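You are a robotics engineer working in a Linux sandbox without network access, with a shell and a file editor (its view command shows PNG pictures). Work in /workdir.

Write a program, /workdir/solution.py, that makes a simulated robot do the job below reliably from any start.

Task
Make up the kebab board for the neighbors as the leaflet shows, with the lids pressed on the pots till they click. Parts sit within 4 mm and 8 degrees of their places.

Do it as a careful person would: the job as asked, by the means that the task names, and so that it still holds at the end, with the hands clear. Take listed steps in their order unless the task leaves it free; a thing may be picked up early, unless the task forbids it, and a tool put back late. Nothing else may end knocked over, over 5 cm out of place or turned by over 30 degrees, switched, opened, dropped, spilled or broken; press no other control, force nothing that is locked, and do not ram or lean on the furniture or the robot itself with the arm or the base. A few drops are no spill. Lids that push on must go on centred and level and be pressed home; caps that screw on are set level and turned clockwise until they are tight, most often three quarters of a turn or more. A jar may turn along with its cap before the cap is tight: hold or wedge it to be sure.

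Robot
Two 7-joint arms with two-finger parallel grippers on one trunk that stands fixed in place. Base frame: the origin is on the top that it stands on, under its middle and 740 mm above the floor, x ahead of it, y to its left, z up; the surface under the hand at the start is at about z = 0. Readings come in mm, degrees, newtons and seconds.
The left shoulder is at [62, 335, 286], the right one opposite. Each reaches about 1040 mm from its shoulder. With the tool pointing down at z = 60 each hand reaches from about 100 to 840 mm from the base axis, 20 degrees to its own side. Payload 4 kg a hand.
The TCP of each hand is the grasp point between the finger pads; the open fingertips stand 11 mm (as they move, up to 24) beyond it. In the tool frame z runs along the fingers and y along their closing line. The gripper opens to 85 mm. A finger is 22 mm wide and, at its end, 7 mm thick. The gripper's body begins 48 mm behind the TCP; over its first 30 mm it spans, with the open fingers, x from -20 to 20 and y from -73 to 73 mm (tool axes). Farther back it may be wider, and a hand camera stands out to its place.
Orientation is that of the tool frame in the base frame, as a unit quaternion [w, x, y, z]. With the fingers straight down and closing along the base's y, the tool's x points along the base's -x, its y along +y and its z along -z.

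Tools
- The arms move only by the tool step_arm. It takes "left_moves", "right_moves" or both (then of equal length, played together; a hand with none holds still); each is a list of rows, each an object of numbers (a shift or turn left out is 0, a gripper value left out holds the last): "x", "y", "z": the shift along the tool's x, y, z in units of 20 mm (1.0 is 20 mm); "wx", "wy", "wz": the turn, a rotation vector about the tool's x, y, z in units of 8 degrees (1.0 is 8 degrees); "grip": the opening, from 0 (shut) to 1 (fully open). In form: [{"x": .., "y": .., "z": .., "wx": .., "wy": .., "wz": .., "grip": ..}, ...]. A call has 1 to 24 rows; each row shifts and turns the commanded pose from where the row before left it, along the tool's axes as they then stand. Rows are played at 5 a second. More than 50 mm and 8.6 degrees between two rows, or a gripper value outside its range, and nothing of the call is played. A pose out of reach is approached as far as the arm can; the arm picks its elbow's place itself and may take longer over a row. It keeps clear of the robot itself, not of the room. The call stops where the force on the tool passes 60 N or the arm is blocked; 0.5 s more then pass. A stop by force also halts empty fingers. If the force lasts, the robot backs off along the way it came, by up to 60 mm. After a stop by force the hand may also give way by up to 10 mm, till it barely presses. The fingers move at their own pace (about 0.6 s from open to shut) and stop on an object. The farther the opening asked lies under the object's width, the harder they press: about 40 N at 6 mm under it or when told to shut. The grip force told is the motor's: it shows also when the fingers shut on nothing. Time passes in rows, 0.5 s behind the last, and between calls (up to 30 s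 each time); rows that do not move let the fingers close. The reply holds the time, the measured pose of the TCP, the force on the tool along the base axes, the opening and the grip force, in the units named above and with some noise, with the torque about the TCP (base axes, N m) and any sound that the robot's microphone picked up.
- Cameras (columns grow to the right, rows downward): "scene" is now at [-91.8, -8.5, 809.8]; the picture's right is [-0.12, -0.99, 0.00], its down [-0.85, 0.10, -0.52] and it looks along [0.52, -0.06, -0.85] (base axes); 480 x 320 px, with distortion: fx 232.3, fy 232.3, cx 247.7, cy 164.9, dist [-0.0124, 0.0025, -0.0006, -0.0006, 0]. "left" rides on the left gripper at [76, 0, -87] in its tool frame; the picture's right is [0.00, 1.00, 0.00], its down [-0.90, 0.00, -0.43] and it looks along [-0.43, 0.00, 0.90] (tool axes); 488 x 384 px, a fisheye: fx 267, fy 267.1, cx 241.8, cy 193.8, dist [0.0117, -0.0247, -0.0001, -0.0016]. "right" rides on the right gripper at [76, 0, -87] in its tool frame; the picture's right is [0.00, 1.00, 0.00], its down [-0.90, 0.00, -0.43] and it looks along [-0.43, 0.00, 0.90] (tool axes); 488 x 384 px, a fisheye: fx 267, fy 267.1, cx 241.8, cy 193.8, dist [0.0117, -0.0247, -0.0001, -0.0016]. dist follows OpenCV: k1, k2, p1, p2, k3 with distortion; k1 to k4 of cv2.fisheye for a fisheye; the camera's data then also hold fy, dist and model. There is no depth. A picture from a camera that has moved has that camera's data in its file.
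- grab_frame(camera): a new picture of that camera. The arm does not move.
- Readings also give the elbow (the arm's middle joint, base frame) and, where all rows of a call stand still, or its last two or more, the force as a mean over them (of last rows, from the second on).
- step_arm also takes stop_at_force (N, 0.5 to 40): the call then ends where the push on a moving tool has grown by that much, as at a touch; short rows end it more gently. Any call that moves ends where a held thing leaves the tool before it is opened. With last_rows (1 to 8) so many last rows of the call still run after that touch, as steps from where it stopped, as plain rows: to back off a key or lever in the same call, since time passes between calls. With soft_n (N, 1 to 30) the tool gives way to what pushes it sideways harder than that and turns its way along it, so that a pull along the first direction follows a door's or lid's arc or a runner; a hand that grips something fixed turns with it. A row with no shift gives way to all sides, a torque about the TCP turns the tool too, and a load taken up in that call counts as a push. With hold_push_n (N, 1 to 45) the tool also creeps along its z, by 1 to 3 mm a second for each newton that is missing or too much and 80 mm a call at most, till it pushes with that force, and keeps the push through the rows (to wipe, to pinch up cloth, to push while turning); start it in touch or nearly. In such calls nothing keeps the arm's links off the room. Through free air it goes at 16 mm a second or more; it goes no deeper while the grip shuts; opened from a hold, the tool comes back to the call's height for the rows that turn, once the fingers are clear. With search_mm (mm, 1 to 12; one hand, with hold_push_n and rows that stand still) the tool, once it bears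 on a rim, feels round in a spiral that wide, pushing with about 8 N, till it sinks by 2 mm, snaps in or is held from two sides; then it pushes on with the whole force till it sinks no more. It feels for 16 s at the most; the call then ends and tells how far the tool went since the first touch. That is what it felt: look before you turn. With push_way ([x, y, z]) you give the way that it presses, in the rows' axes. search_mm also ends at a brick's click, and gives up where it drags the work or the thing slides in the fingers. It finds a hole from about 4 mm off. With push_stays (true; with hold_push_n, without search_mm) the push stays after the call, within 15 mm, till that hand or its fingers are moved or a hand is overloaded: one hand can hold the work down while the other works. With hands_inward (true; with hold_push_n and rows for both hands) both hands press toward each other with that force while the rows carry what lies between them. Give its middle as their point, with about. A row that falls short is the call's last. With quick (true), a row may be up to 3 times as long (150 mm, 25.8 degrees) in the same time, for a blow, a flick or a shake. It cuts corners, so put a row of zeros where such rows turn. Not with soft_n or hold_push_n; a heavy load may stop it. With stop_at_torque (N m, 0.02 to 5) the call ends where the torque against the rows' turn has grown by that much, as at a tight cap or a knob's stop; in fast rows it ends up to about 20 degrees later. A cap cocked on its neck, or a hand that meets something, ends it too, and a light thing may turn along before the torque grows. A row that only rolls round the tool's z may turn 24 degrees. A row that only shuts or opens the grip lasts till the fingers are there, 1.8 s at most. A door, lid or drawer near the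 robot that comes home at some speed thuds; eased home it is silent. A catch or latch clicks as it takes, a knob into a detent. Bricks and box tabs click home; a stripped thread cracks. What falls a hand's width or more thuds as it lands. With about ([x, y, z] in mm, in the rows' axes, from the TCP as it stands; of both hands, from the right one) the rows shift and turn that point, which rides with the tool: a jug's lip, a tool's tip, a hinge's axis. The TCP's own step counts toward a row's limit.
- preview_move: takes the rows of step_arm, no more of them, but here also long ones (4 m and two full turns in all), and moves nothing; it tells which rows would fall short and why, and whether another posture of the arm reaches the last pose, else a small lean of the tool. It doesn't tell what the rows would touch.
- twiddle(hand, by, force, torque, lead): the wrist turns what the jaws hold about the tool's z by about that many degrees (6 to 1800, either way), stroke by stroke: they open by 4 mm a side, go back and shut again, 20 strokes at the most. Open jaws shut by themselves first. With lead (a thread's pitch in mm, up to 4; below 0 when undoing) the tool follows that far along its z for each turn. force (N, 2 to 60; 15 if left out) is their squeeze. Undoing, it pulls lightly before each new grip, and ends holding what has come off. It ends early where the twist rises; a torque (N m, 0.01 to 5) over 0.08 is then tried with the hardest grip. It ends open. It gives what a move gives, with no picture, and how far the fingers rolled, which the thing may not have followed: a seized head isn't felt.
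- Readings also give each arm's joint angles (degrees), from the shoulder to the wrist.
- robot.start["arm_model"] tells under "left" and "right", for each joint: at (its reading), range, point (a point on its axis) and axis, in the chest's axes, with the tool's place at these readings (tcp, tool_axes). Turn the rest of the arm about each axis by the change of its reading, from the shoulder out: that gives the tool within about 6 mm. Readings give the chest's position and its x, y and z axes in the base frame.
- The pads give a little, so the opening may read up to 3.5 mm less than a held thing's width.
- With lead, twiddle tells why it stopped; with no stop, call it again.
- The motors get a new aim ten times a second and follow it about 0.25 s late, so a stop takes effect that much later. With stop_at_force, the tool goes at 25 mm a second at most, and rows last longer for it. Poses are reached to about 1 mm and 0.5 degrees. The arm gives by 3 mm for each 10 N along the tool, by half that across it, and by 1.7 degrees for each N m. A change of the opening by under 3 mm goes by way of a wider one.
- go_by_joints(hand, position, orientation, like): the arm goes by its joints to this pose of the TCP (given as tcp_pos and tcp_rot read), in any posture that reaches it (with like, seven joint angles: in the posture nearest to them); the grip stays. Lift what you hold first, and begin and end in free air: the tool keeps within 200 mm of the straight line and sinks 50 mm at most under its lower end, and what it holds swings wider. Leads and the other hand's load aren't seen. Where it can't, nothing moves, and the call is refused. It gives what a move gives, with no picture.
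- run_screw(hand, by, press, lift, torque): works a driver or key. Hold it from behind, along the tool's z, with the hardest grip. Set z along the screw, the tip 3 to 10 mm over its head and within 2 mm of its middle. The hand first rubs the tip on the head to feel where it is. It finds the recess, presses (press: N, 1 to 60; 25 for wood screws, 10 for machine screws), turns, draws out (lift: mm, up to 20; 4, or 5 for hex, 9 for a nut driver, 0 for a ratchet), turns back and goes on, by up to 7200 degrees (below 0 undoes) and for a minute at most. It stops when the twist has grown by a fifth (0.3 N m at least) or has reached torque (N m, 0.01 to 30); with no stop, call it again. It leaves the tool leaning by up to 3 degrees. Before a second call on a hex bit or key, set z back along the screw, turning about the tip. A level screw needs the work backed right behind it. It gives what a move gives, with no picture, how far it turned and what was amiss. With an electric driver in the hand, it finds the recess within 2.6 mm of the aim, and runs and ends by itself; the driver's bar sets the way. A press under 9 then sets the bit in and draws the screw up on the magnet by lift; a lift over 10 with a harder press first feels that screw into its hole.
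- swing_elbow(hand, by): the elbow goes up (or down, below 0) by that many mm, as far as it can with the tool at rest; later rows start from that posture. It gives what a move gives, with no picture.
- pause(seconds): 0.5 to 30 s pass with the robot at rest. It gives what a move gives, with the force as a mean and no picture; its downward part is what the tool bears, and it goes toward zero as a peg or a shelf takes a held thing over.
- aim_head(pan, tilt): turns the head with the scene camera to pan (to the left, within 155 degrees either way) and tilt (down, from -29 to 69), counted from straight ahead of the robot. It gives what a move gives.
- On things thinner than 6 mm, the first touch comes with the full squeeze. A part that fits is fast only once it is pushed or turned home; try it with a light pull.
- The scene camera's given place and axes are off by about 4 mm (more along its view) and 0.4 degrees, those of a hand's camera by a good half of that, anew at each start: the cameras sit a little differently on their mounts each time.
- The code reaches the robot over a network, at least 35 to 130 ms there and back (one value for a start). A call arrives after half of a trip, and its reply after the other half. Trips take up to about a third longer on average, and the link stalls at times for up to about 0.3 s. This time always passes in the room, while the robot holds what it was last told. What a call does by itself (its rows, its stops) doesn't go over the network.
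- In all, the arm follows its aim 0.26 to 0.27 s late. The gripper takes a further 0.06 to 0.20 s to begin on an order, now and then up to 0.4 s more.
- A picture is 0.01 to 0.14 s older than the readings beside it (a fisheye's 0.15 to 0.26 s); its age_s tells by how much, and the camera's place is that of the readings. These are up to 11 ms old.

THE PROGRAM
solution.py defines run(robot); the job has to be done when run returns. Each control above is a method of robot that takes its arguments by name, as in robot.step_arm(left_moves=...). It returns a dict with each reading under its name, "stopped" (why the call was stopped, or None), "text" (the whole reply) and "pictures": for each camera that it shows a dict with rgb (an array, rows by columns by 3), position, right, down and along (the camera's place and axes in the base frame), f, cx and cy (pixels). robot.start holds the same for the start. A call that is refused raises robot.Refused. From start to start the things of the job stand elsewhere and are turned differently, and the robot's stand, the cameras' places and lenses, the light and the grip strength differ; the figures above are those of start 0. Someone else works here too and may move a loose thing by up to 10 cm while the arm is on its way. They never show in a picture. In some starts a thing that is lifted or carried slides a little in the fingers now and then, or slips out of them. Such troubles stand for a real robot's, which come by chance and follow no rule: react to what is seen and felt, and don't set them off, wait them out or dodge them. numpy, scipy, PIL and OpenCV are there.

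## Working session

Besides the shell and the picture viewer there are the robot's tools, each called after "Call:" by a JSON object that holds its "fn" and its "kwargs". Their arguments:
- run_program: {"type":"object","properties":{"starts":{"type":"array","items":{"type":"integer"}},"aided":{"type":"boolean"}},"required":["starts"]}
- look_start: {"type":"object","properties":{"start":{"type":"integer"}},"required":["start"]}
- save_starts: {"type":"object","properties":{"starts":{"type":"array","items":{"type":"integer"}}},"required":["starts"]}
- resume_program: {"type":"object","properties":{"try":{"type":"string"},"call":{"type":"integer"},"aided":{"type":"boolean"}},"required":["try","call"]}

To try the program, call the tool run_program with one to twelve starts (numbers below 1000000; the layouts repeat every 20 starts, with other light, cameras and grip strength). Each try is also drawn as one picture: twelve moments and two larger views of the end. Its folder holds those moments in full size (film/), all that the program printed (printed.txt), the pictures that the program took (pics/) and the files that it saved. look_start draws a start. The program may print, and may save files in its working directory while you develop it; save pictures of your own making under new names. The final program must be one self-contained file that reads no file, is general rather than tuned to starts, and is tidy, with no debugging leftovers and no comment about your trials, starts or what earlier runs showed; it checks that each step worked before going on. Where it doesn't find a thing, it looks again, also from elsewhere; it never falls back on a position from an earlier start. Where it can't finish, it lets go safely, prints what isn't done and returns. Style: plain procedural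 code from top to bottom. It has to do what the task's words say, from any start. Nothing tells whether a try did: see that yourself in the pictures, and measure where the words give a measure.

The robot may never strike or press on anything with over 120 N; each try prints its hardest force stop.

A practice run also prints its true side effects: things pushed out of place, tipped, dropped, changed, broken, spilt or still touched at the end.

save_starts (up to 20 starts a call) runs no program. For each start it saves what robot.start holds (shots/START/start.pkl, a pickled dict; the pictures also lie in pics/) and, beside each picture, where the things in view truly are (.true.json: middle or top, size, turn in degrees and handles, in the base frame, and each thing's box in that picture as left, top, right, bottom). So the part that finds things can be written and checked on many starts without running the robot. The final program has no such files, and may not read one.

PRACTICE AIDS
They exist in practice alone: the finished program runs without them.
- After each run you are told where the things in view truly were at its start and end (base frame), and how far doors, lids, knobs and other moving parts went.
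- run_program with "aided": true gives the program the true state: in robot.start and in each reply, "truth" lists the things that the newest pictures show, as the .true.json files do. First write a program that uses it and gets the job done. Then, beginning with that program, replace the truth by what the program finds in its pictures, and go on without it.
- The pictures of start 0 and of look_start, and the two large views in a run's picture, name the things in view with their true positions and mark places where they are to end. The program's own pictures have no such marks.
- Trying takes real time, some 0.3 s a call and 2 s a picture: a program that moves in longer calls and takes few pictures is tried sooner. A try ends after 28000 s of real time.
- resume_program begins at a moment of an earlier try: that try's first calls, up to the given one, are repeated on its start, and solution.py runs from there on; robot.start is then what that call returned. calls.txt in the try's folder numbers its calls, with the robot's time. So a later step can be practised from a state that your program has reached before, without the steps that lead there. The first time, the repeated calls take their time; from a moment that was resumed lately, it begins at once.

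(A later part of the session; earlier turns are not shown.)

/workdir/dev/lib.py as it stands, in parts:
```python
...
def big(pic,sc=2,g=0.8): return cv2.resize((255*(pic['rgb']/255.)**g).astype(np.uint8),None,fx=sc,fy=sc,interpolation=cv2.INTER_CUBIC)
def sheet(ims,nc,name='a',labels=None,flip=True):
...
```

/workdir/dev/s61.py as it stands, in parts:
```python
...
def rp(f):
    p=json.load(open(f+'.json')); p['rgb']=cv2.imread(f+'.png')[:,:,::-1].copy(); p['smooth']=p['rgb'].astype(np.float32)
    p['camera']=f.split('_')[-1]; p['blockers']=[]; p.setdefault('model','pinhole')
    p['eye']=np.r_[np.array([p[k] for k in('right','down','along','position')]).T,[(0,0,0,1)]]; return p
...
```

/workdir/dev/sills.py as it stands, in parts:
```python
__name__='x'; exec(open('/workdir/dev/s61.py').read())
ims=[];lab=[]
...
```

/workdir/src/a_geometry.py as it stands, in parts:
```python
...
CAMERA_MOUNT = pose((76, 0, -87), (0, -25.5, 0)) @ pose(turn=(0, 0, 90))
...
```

```bash
cd /workdir; cat > dev/seq.py <<'EOF'
import glob,sys,re
# the calls of a run as letters: one group for each flight
SHORT={'L':'.','hL':'h','':'','LsLsssLsssss':'P','LssLsssss':'p','LsLsssssssL':'D','LsLssssssssL':'C','LsLsssLssssss':'?'}
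for d in sorted(glob.glob(f'/workdir/runs/{sys.argv[1]}')):
    rows=[l.split() for l in open(d+'/calls.txt')]
    s=''.join({'go_by_joints':'g','step_arm':'s','pause':'p','grab_frame':'L','aim_head':'h'}[r[3]] for r in rows)
    out=[(m.start()+1,m.group(1).replace('pL','L')) for m in re.finditer(r'g+([^g]*)',s)]
    print(d[-11:],''.join(SHORT.get(t,'[%d %s]'%(n,t)) for n,t in out))
EOF
python3 dev/seq.py '02[12]_*'
```

```text
021_start48 h..............PDP[104 LsLsssss][116 LsLsssss][127 LsLsssss][138 LsLsssss]DpDpDpDpDpDpDpDpCpC[415 LssLss]...pCPDPDPD......
021_start49 h..............PDPDpDpDpDpDpDpDpDpCpCpCPDPDPD......
021_start50 h..............PDPDpDpDpDpD[225 LssLssssssss]....pD.pDpDpCpCpCPDPDPD......
021_start51 h................PDPDpDpDpDpDpDpDpDpCpCpCPDPDPD......
021_start52 h...............PDPDpDpDpDpDpDpDpDpCpCpCPDPDPD......
021_start53 h..............PDPDpDpDpDpDpDpDpDpCpCpCPDPDPD......
021_start54 h................PDPD.pDpDpDpDpD.pD....pDpCpCpCPDPDPD......
021_start55 h.............PDPDpDpDpDpDpDpDpDpC[335 LssLss]...pCpCPDPDPD......
021_start56 h..............PDPDpDpDpDpDpDpDpDpCpCpCPDPDPD......
021_start57 h..............PDPDpDpDpDpDpDpDpDpCpCpCPDPDPD......
021_start58 h.............P[71 LsLsssss]DPDpDpDpDpDpDpDpDpCpCpCPDPDPD......
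021_start59 h..............PDPDpDpDpDpDpDp[264 LsLsssss][275 LsLsssss][286 LsLsssss][297 LsLsssss]DpDpCpCpCPDPDPD......
022_start60 h...............PDPDpDpDpDpDpDpDpDpCpCpCPDPDPD......
022_start61 h..............P[71 LsLsssss]DPDpDpDpD[210 p]pDpDpD[298 LssLss]...pDpCpCpCPDPDPD......
022_start62 h...............PDPDpDpDpDpDpDpDpDpC[344 LssLss]...pCpCPDPDPD......
022_start63 h.............PDPDpDpDpDpDpDpDpDpCpCpCPDPDPD......
022_start64 h..............PDPDpDpDpDpDpD[253 LssLss]...pDpDpCpCpCPDPDPD......
022_start65 h................PDPDpDpDpDpDpDpDpDpCpC[374 LssLssssssss]....pCPDPDPD......
022_start66 h..............PDPDpDpDpDpDpDpDpDpCpCpCPDPDPD......
022_start67 h..............PDPDpDpDpD.pDpDpDpDpCpCpCPDPDPD......
022_start68 h..............PDPDpDpDpDpDpDpDpDpCpCpCPDPDPD......
022_start69 h..............PDPD.pDpDpDpDpDpDpDpCpCpCPDPDPD......
022_start70 h...............PDPDpDpDpDpDpDpD[287 LssLss]...pDpCpCpCPDPDPD......
022_start71 h...............PDPDpDpDpDpDpDpDpDpCpCpCPDPDPD......
```

```bash
cd /workdir; cat > dev/at.py <<'EOF'
__name__='x'; exec(open('/workdir/dev/s61.py').read())
# usage: at.py columns run:first-last ...   shows the pictures taken between two calls
ims=[];lab=[]
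for a in sys.argv[2:]:
    run,r=a.split(':'); lo,hi=map(int,r.split('-')); d='/workdir/runs/'+run.replace('s','_start')
    grabs=[int(l.split()[0]) for l in open(d+'/calls.txt') if 'grab_frame' in l]
    files=sorted((f for f in glob.glob(d+'/pics/*.png') if '/000_' not in f),key=lambda f:int(f.split('/')[-1].split('_')[0]))
    assert len(files)==len(grabs)
    for n,f in zip(grabs,files):
        if lo<=n<=hi:
            p=rp(f[:-4]); ims.append(big(p,0.8,.7)); lab.append('%s c%d %s'%(run,n,(p['eye']@inv(CAMERA_MOUNT))[:3,3].round()))
sheet(ims,int(sys.argv[1]),'a',lab)
EOF
python3 dev/at.py 4 021s48:93-160 021s59:252-320; cp out/a.png out/b.png;  python3 dev/at.py 4 021s48:415-422 021s55:335-342 022s61:298-305 022s62:344-351 022s64:253-260 022s70:287-294 021s50:225-246 022s65:374-393
```

```text
(no output)
```

View /workdir/out/b.png

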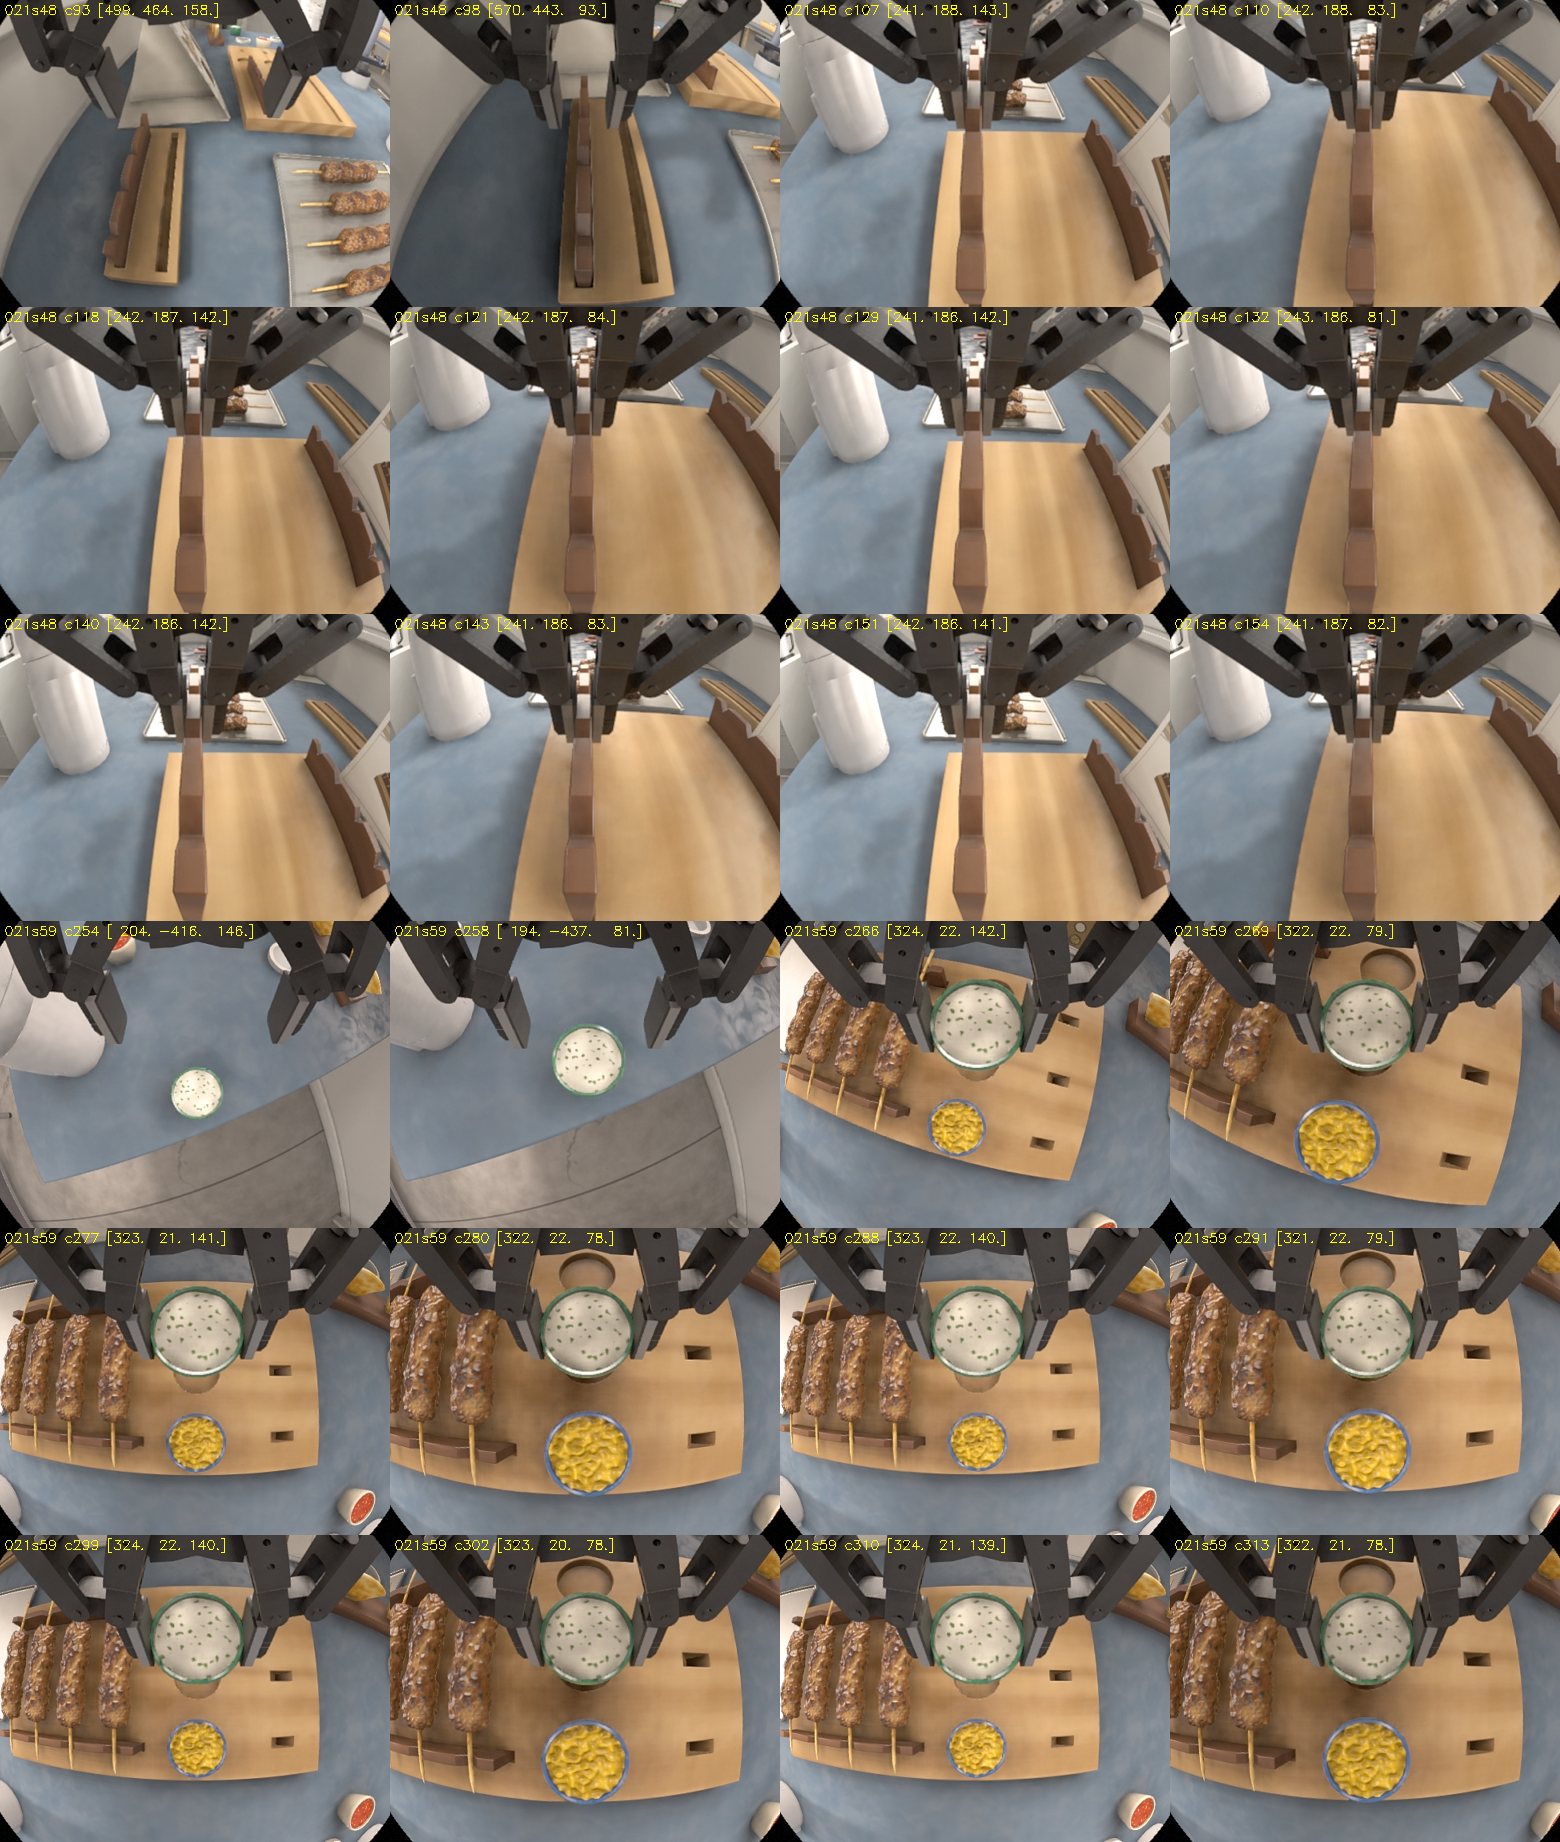

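View /workdir/out/a.png

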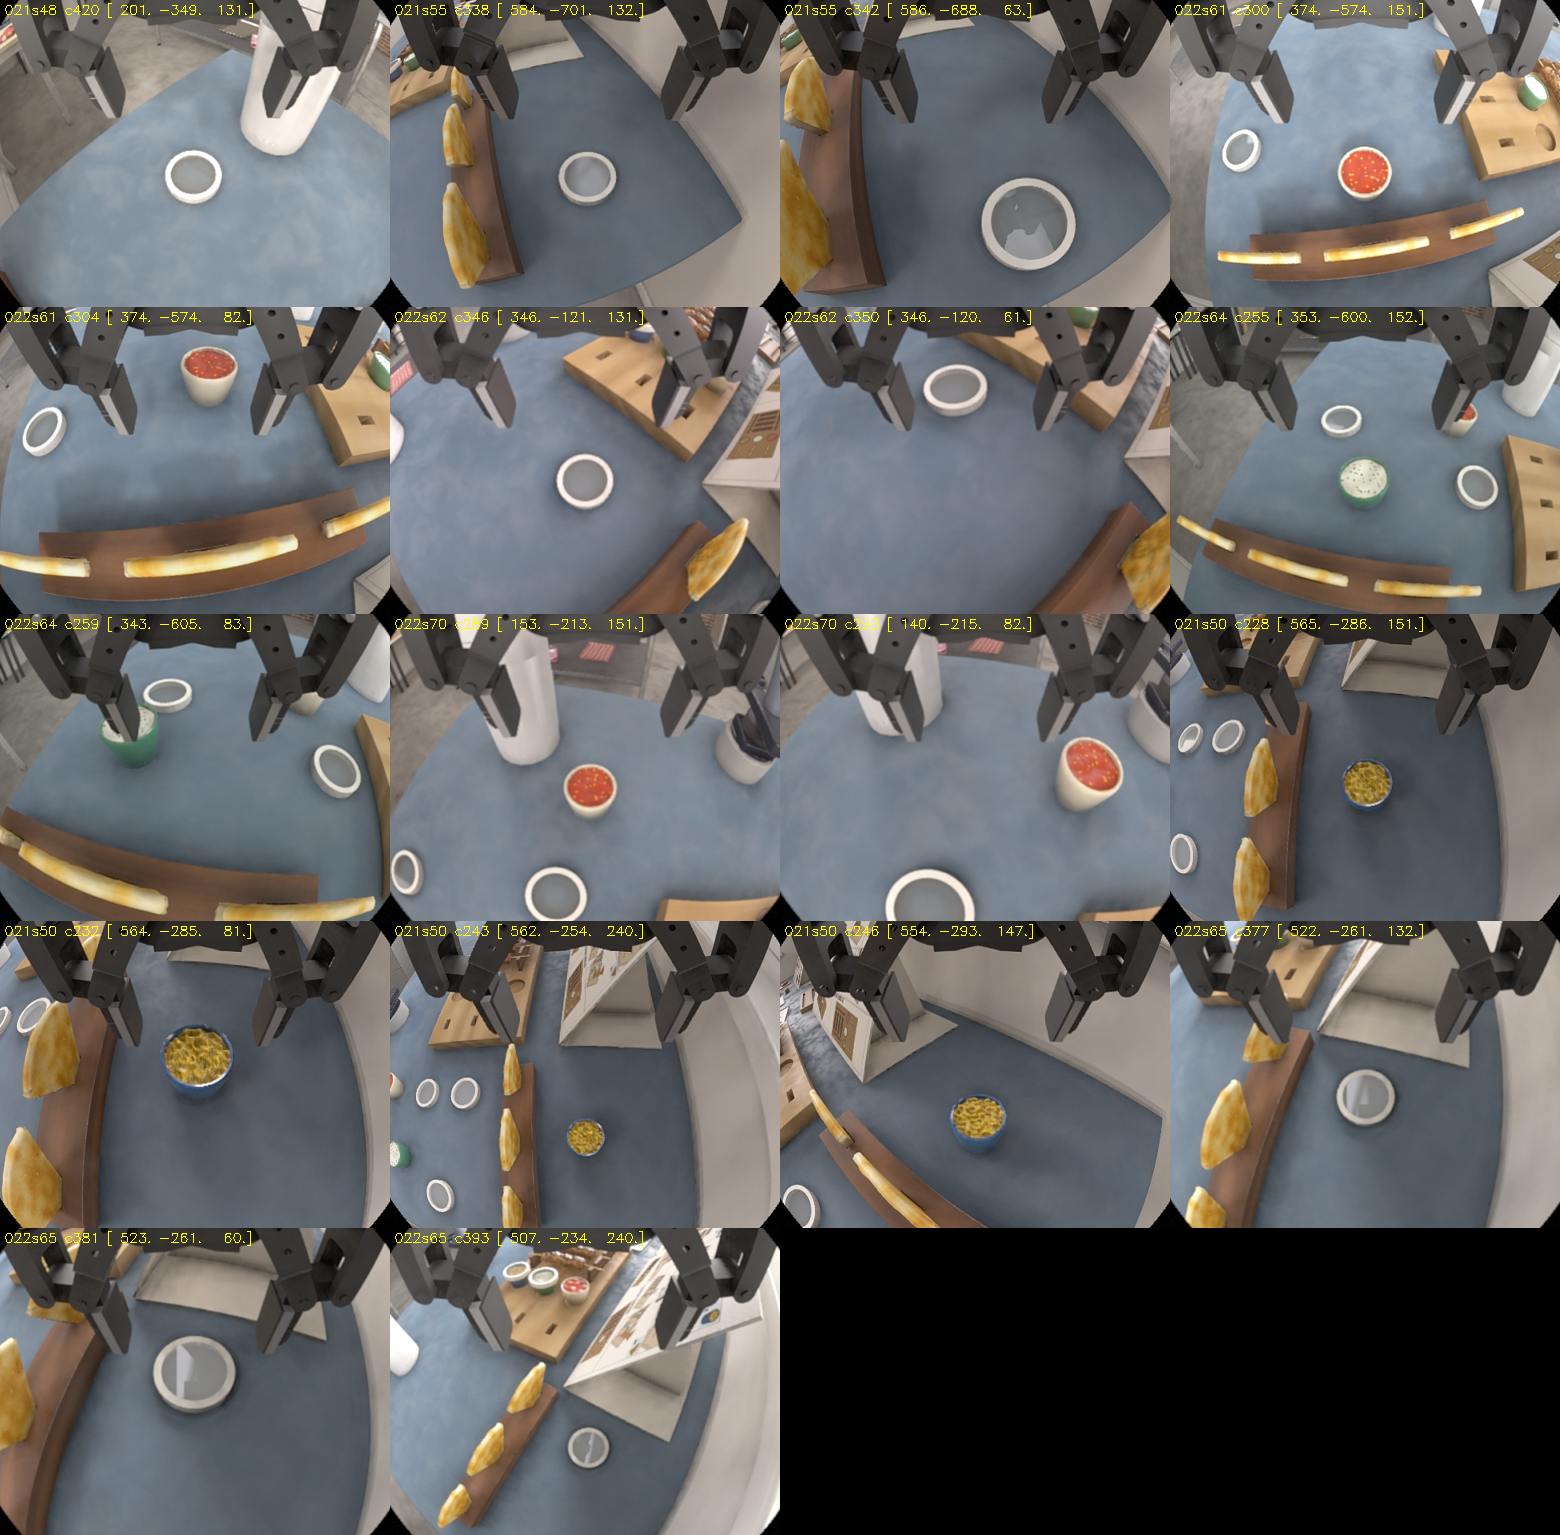

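```bash
cd /workdir; cat > solution.py <<'EOF'
def run(robot):
    print('\n'.join(l for l in robot.start['text'].split('\n') if not l.startswith(('chest','head'))))
    for t in robot.grab_frame(camera='scene').get('truth') or []:
        if t['name'] in ('skewer rest','tzatziki pot','rice pot'): print(t['name'],t['centre'],t['tilt'],t['yaw'])
EOF
```

```text
(no output)
```

Call:
{"fn": "resume_program", "kwargs": {"try": "021_start48", "call": 114, "aided": true}}

```text
start 48: the program ran to its end; ended at 254 s after 1 calls; force stops 0; side effects: kb rest1 is still touched; picture: runs/025_start48/film.png
truly, at the start (base frame, mm): serving board middle [316.0, 97.0, 14.0], turned -90.0 degrees; skewer rest middle [531.0, 426.0, 31.0], turned -87.0 degrees; skewer rest middle [570.0, 428.0, 31.0], turned -87.0 degrees; lamb kebab middle [284.0, 556.0, 17.0], turned -5.0 degrees; lamb kebab middle [281.0, 504.0, 17.0], turned -4.0 degrees; lamb kebab middle [279.0, 451.0, 17.0], turned -2.0 degrees; lamb kebab middle [276.0, 398.0, 17.0], turned -1.0 degrees; rice pot middle [202.0, -184.0, 21.0], turned 45.0 degrees; toasted pita middle [458.0, -211.0, 47.0], turned -86.0 degrees; tzatziki pot middle [369.0, -379.0, 21.0], turned -63.0 degrees; toasted pita middle [464.0, -310.0, 47.0], turned -86.0 degrees; harissa pot middle [292.0, -183.0, 21.0], turned 42.0 degrees; toasted pita middle [471.0, -410.0, 47.0], turned -86.0 degrees; pot lid middle [187.0, -362.0, 5.0], turned 134.0 degrees; pot lid middle [349.0, -276.0, 5.0], turned 11.0 degrees; pot lid middle [598.0, -279.0, 5.0], turned -9.0 degrees
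truly, at the end (base frame, mm): serving board middle [316.0, 97.0, 14.0], turned -90.0 degrees; skewer rest middle [392.0, 188.0, 39.0], turned -90.0 degrees; skewer rest middle [242.0, 188.0, 48.0], turned 90.0 degrees; lamb kebab middle [284.0, 556.0, 17.0], turned -5.0 degrees; lamb kebab middle [281.0, 504.0, 17.0], turned -4.0 degrees; lamb kebab middle [279.0, 451.0, 17.0], turned -2.0 degrees; lamb kebab middle [276.0, 398.0, 17.0], turned -1.0 degrees; rice pot middle [202.0, -184.0, 21.0], turned 45.0 degrees; toasted pita middle [458.0, -211.0, 47.0], turned -86.0 degrees; tzatziki pot middle [369.0, -379.0, 21.0], turned -63.0 degrees; toasted pita middle [464.0, -310.0, 47.0], turned -86.0 degrees; harissa pot middle [292.0, -183.0, 21.0], turned 42.0 degrees; toasted pita middle [471.0, -410.0, 47.0], turned -86.0 degrees; pot lid middle [187.0, -362.0, 5.0], turned 134.0 degrees; pot lid middle [349.0, -276.0, 5.0], turned 11.0 degrees; pot lid middle [598.0, -279.0, 5.0], turned -9.0 degrees
t: 253.7
left_tcp_pos: [242.1, 188.2, 72.7]
left_tcp_rot: [0.12, -0.696, 0.698, 0.121]
left_ft_force: [0.3, 0.6, -0.9]
left_torque: [0.02, 0.03, -0.03]
left_finger_gap: 7.9
left_grip_force: 26.9
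left_joint angles: [16.6, 39.6, -51.6, 130.5, 48.1, 55.4, -15.2]
left_elbow: [316.5, 262.2, 612.3]
right_tcp_pos: [280.3, -660.1, 336.2]
right_tcp_rot: [0.0, -0.501, 0.866, 0.001]
right_ft_force: [0.1, 0.0, -0.1]
right_torque: [0.01, -0.01, 0.03]
right_finger_gap: 85.0
right_grip_force: 0.2
right_joint angles: [-100.0, 22.4, -63.5, 86.1, 20.1, 84.0, -83.8]
right_elbow: [24.7, -480.0, 675.9]
left joints allow a turn about the tool's z of: [230.0, -280.0]
stopped in row 4 (left hand): the force on the tool changed by as much as was asked; the commanded pose now lies on the row's line, as far along as the tool got
skewer rest [392.0, 188.0, 39.0] 0 -90.0
skewer rest [242.0, 188.0, 48.0] 2 90.0
rice pot [202.0, -184.0, 21.0] 0 45.0
tzatziki pot [369.0, -379.0, 21.0] 0 -63.0
```

Call:
{"fn": "resume_program", "kwargs": {"try": "021_start59", "call": 273, "aided": true}}

```text
start 59: the program ran to its end; ended at 483 s after 1 calls; force stops 0; side effects: kb tzatziki is still touched; picture: runs/026_start59/film.png
truly, at the start (base frame, mm): serving board middle [313.0, 80.0, 14.0], turned -83.0 degrees; skewer rest middle [572.0, 433.0, 31.0], turned -71.0 degrees; skewer rest middle [610.0, 446.0, 31.0], turned -71.0 degrees; lamb kebab middle [335.0, 512.0, 17.0], turned -2.0 degrees; lamb kebab middle [335.0, 459.0, 17.0], turned -1.0 degrees; lamb kebab middle [347.0, 578.0, 13.0], turned -175.0 degrees; lamb kebab middle [335.0, 353.0, 17.0], turned 2.0 degrees; rice pot middle [285.0, -202.0, 21.0], turned -87.0 degrees; toasted pita middle [473.0, -192.0, 47.0], turned -92.0 degrees; tzatziki pot middle [188.0, -453.0, 21.0], turned -162.0 degrees; toasted pita middle [469.0, -292.0, 47.0], turned -92.0 degrees; harissa pot middle [163.0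, -225.0, 21.0], turned 18.0 degrees; toasted pita middle [465.0, -392.0, 47.0], turned -92.0 degrees; pot lid middle [577.0, -287.0, 5.0], turned 33.0 degrees; pot lid middle [386.0, -324.0, 5.0], turned 86.0 degrees; pot lid middle [76.0, -214.0, 5.0], turned 169.0 degrees
truly, at the end (base frame, mm): serving board middle [313.0, 80.0, 14.0], turned -83.0 degrees; skewer rest middle [375.0, 182.0, 39.0], turned -83.0 degrees; skewer rest middle [227.0, 163.0, 39.0], turned 97.0 degrees; lamb kebab middle [293.0, 247.0, 56.0], turned 7.0 degrees; lamb kebab middle [304.0, 147.0, 56.0], turned 7.0 degrees; lamb kebab middle [313.0, 98.0, 56.0], turned 7.0 degrees; lamb kebab middle [300.0, 197.0, 56.0], turned 7.0 degrees; rice pot middle [249.0, 12.0, 40.0], turned -103.0 degrees; toasted pita middle [473.0, -192.0, 47.0], turned -92.0 degrees; tzatziki pot middle [321.0, 21.0, 41.0], turned 153.0 degrees; toasted pita middle [469.0, -292.0, 47.0], turned -92.0 degrees; harissa pot middle [163.0, -225.0, 21.0], turned 18.0 degrees; toasted pita middle [465.0, -392.0, 47.0], turned -92.0 degrees; pot lid middle [577.0, -287.0, 5.0], turned 33.0 degrees; pot lid middle [386.0, -324.0, 5.0], turned 86.0 degrees; pot lid middle [76.0, -214.0, 5.0], turned 169.0 degrees
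t: 482.7
left_tcp_pos: [322.1, 21.7, 64.5]
left_tcp_rot: [-0.145, -0.192, 0.97, -0.027]
left_ft_force: [0.6, -0.2, 0.5]
left_torque: [-0.02, 0.04, 0.01]
left_finger_gap: 51.7
left_grip_force: 30.8
left_joint angles: [11.7, 46.5, -41.7, 105.3, 18.8, 45.4, 98.3]
left_elbow: [359.6, 276.3, 580.9]
right_tcp_pos: [279.9, -659.8, 336.3]
right_tcp_rot: [0.002, -0.5, 0.866, 0.0]
right_ft_force: [0.2, 0.4, 0.5]
right_torque: [0.01, -0.03, -0.05]
right_finger_gap: 85.1
right_grip_force: 0.1
right_joint angles: [-100.7, 22.5, -64.2, 86.2, 20.0, 83.8, -83.9]
right_elbow: [21.9, -480.0, 678.4]
left joints allow a turn about the tool's z of: [120.0, -350.0]
stopped in row 5 (left hand): the force on the tool changed by as much as was asked; the commanded pose now lies on the row's line, as far along as the tool got
skewer rest [375.0, 182.0, 39.0] 0 -83.0
skewer rest [227.0, 163.0, 39.0] 0 97.0
rice pot [249.0, 12.0, 40.0] 0 -103.0
tzatziki pot [321.0, 21.0, 41.0] 3 153.0
```

```bash
cd /workdir; cp dev/final_1.py solution.py; grep -h "lower early" runs/019_*/log.txt runs/020_*/log.txt | awk '{print $6}' | sort -n | awk '{a[NR]=$1} END{print NR, a[1], a[int(NR*.1)], a[int(NR/2)], a[int(NR*.9)], a[int(NR*.97)], a[NR]}'; grep "lower early" runs/019_*/log.txt runs/020_*/log.txt | awk '$6>4' | cut -c1-140 | head -40
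```

```text
317 -3.6 -1.3 0.2 1.6 18.8 46.5
runs/019_start30/log.txt:[410 t675 p80]   lower early 23.7 aside 0 gap 9.3 F [-0.8, 0.7, 0.7]
runs/019_start30/log.txt:[420 t685 p82]   lower early 23.7 aside 0 gap 9.3 F [-0.4, 0.0, -0.3]
runs/019_start30/log.txt:[430 t695 p84]   lower early 23.6 aside 1.5 gap 9.3 F [-0.2, -1.9, 0.6]
runs/019_start30/log.txt:[440 t705 p86]   lower early 23.5 aside -1.5 gap 9.3 F [0.2, -1.1, 0.7]
runs/019_start30/log.txt:[450 t716 p88]   lower early 23.8 aside 0 gap 9.3 F [-0.4, -0.6, 0.8]
runs/019_start31/log.txt:[448 t804 p87]   lower early 6.6 aside 0 gap 9.2 F [0.0, 0.0, 0.8]
runs/019_start32/log.txt:[80 t187 p20]   lower early 4.1 aside 0 gap 7.7 F [0.8, 0.8, -0.1]
runs/019_start34/log.txt:[101 t237 p24]   lower early 46.5 aside 0 gap 0.2 F [0.1, -0.8, 0.1]
runs/019_start34/log.txt:[489 t856 p95]   lower early 18.9 aside 0 gap 9.1 F [0.4, -0.1, -0.9]
runs/019_start34/log.txt:[500 t867 p97]   lower early 18.8 aside 0 gap 9.1 F [-0.1, 0.1, 0.3]
runs/019_start34/log.txt:[511 t878 p99]   lower early 19.3 aside 1.5 gap 9.1 F [-0.2, -0.2, -0.1]
runs/019_start34/log.txt:[522 t890 p101]   lower early 20.0 aside -1.5 gap 9.1 F [0.0, 0.4, 0.0]
runs/019_start34/log.txt:[533 t901 p103]   lower early 20.1 aside 0 gap 9.1 F [-0.3, 0.4, 0.5]
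runs/019_start39/log.txt:[79 t177 p20]   lower early 8.8 aside 0 gap 7.8 F [0.0, 0.0, -1.3]
runs/020_start40/log.txt:[83 t200 p21]   lower early 10.7 aside 0 gap 8.1 F [-0.7, -0.5, -0.9]
runs/020_start40/log.txt:[94 t213 p23]   lower early 9.8 aside 0 gap 8.1 F [0.8, -0.3, -0.5]
runs/020_start40/log.txt:[105 t226 p25]   lower early 4.8 aside 1.5 gap 8.1 F [3.6, -0.6, -1.3]
runs/020_start40/log.txt:[137 t283 p31]   lower early 10.6 aside 0 gap 8.0 F [-0.5, -0.4, 0.0]
runs/020_start43/log.txt:[111 t264 p26]   lower early 10.5 aside 0 gap 7.7 F [-0.4, -1.5, -0.9]
runs/020_start44/log.txt:[112 t264 p26]   lower early 10.6 aside 0 gap 8.0 F [0.1, 0.1, -0.8]
runs/020_start44/log.txt:[328 t639 p68]   lower early 7.1 aside 0 gap 51.3 F [-0.2, 0.1, -0.7]
runs/020_start45/log.txt:[659 t1212 p129]   lower early 4.3 aside 0 gap 9.3 F [-0.3, 1.3, 0.3]
runs/020_start46/log.txt:[512 t937 p101]   lower early 4.7 aside 0 gap 9.1 F [0.4, 0.1, 0.5]
```

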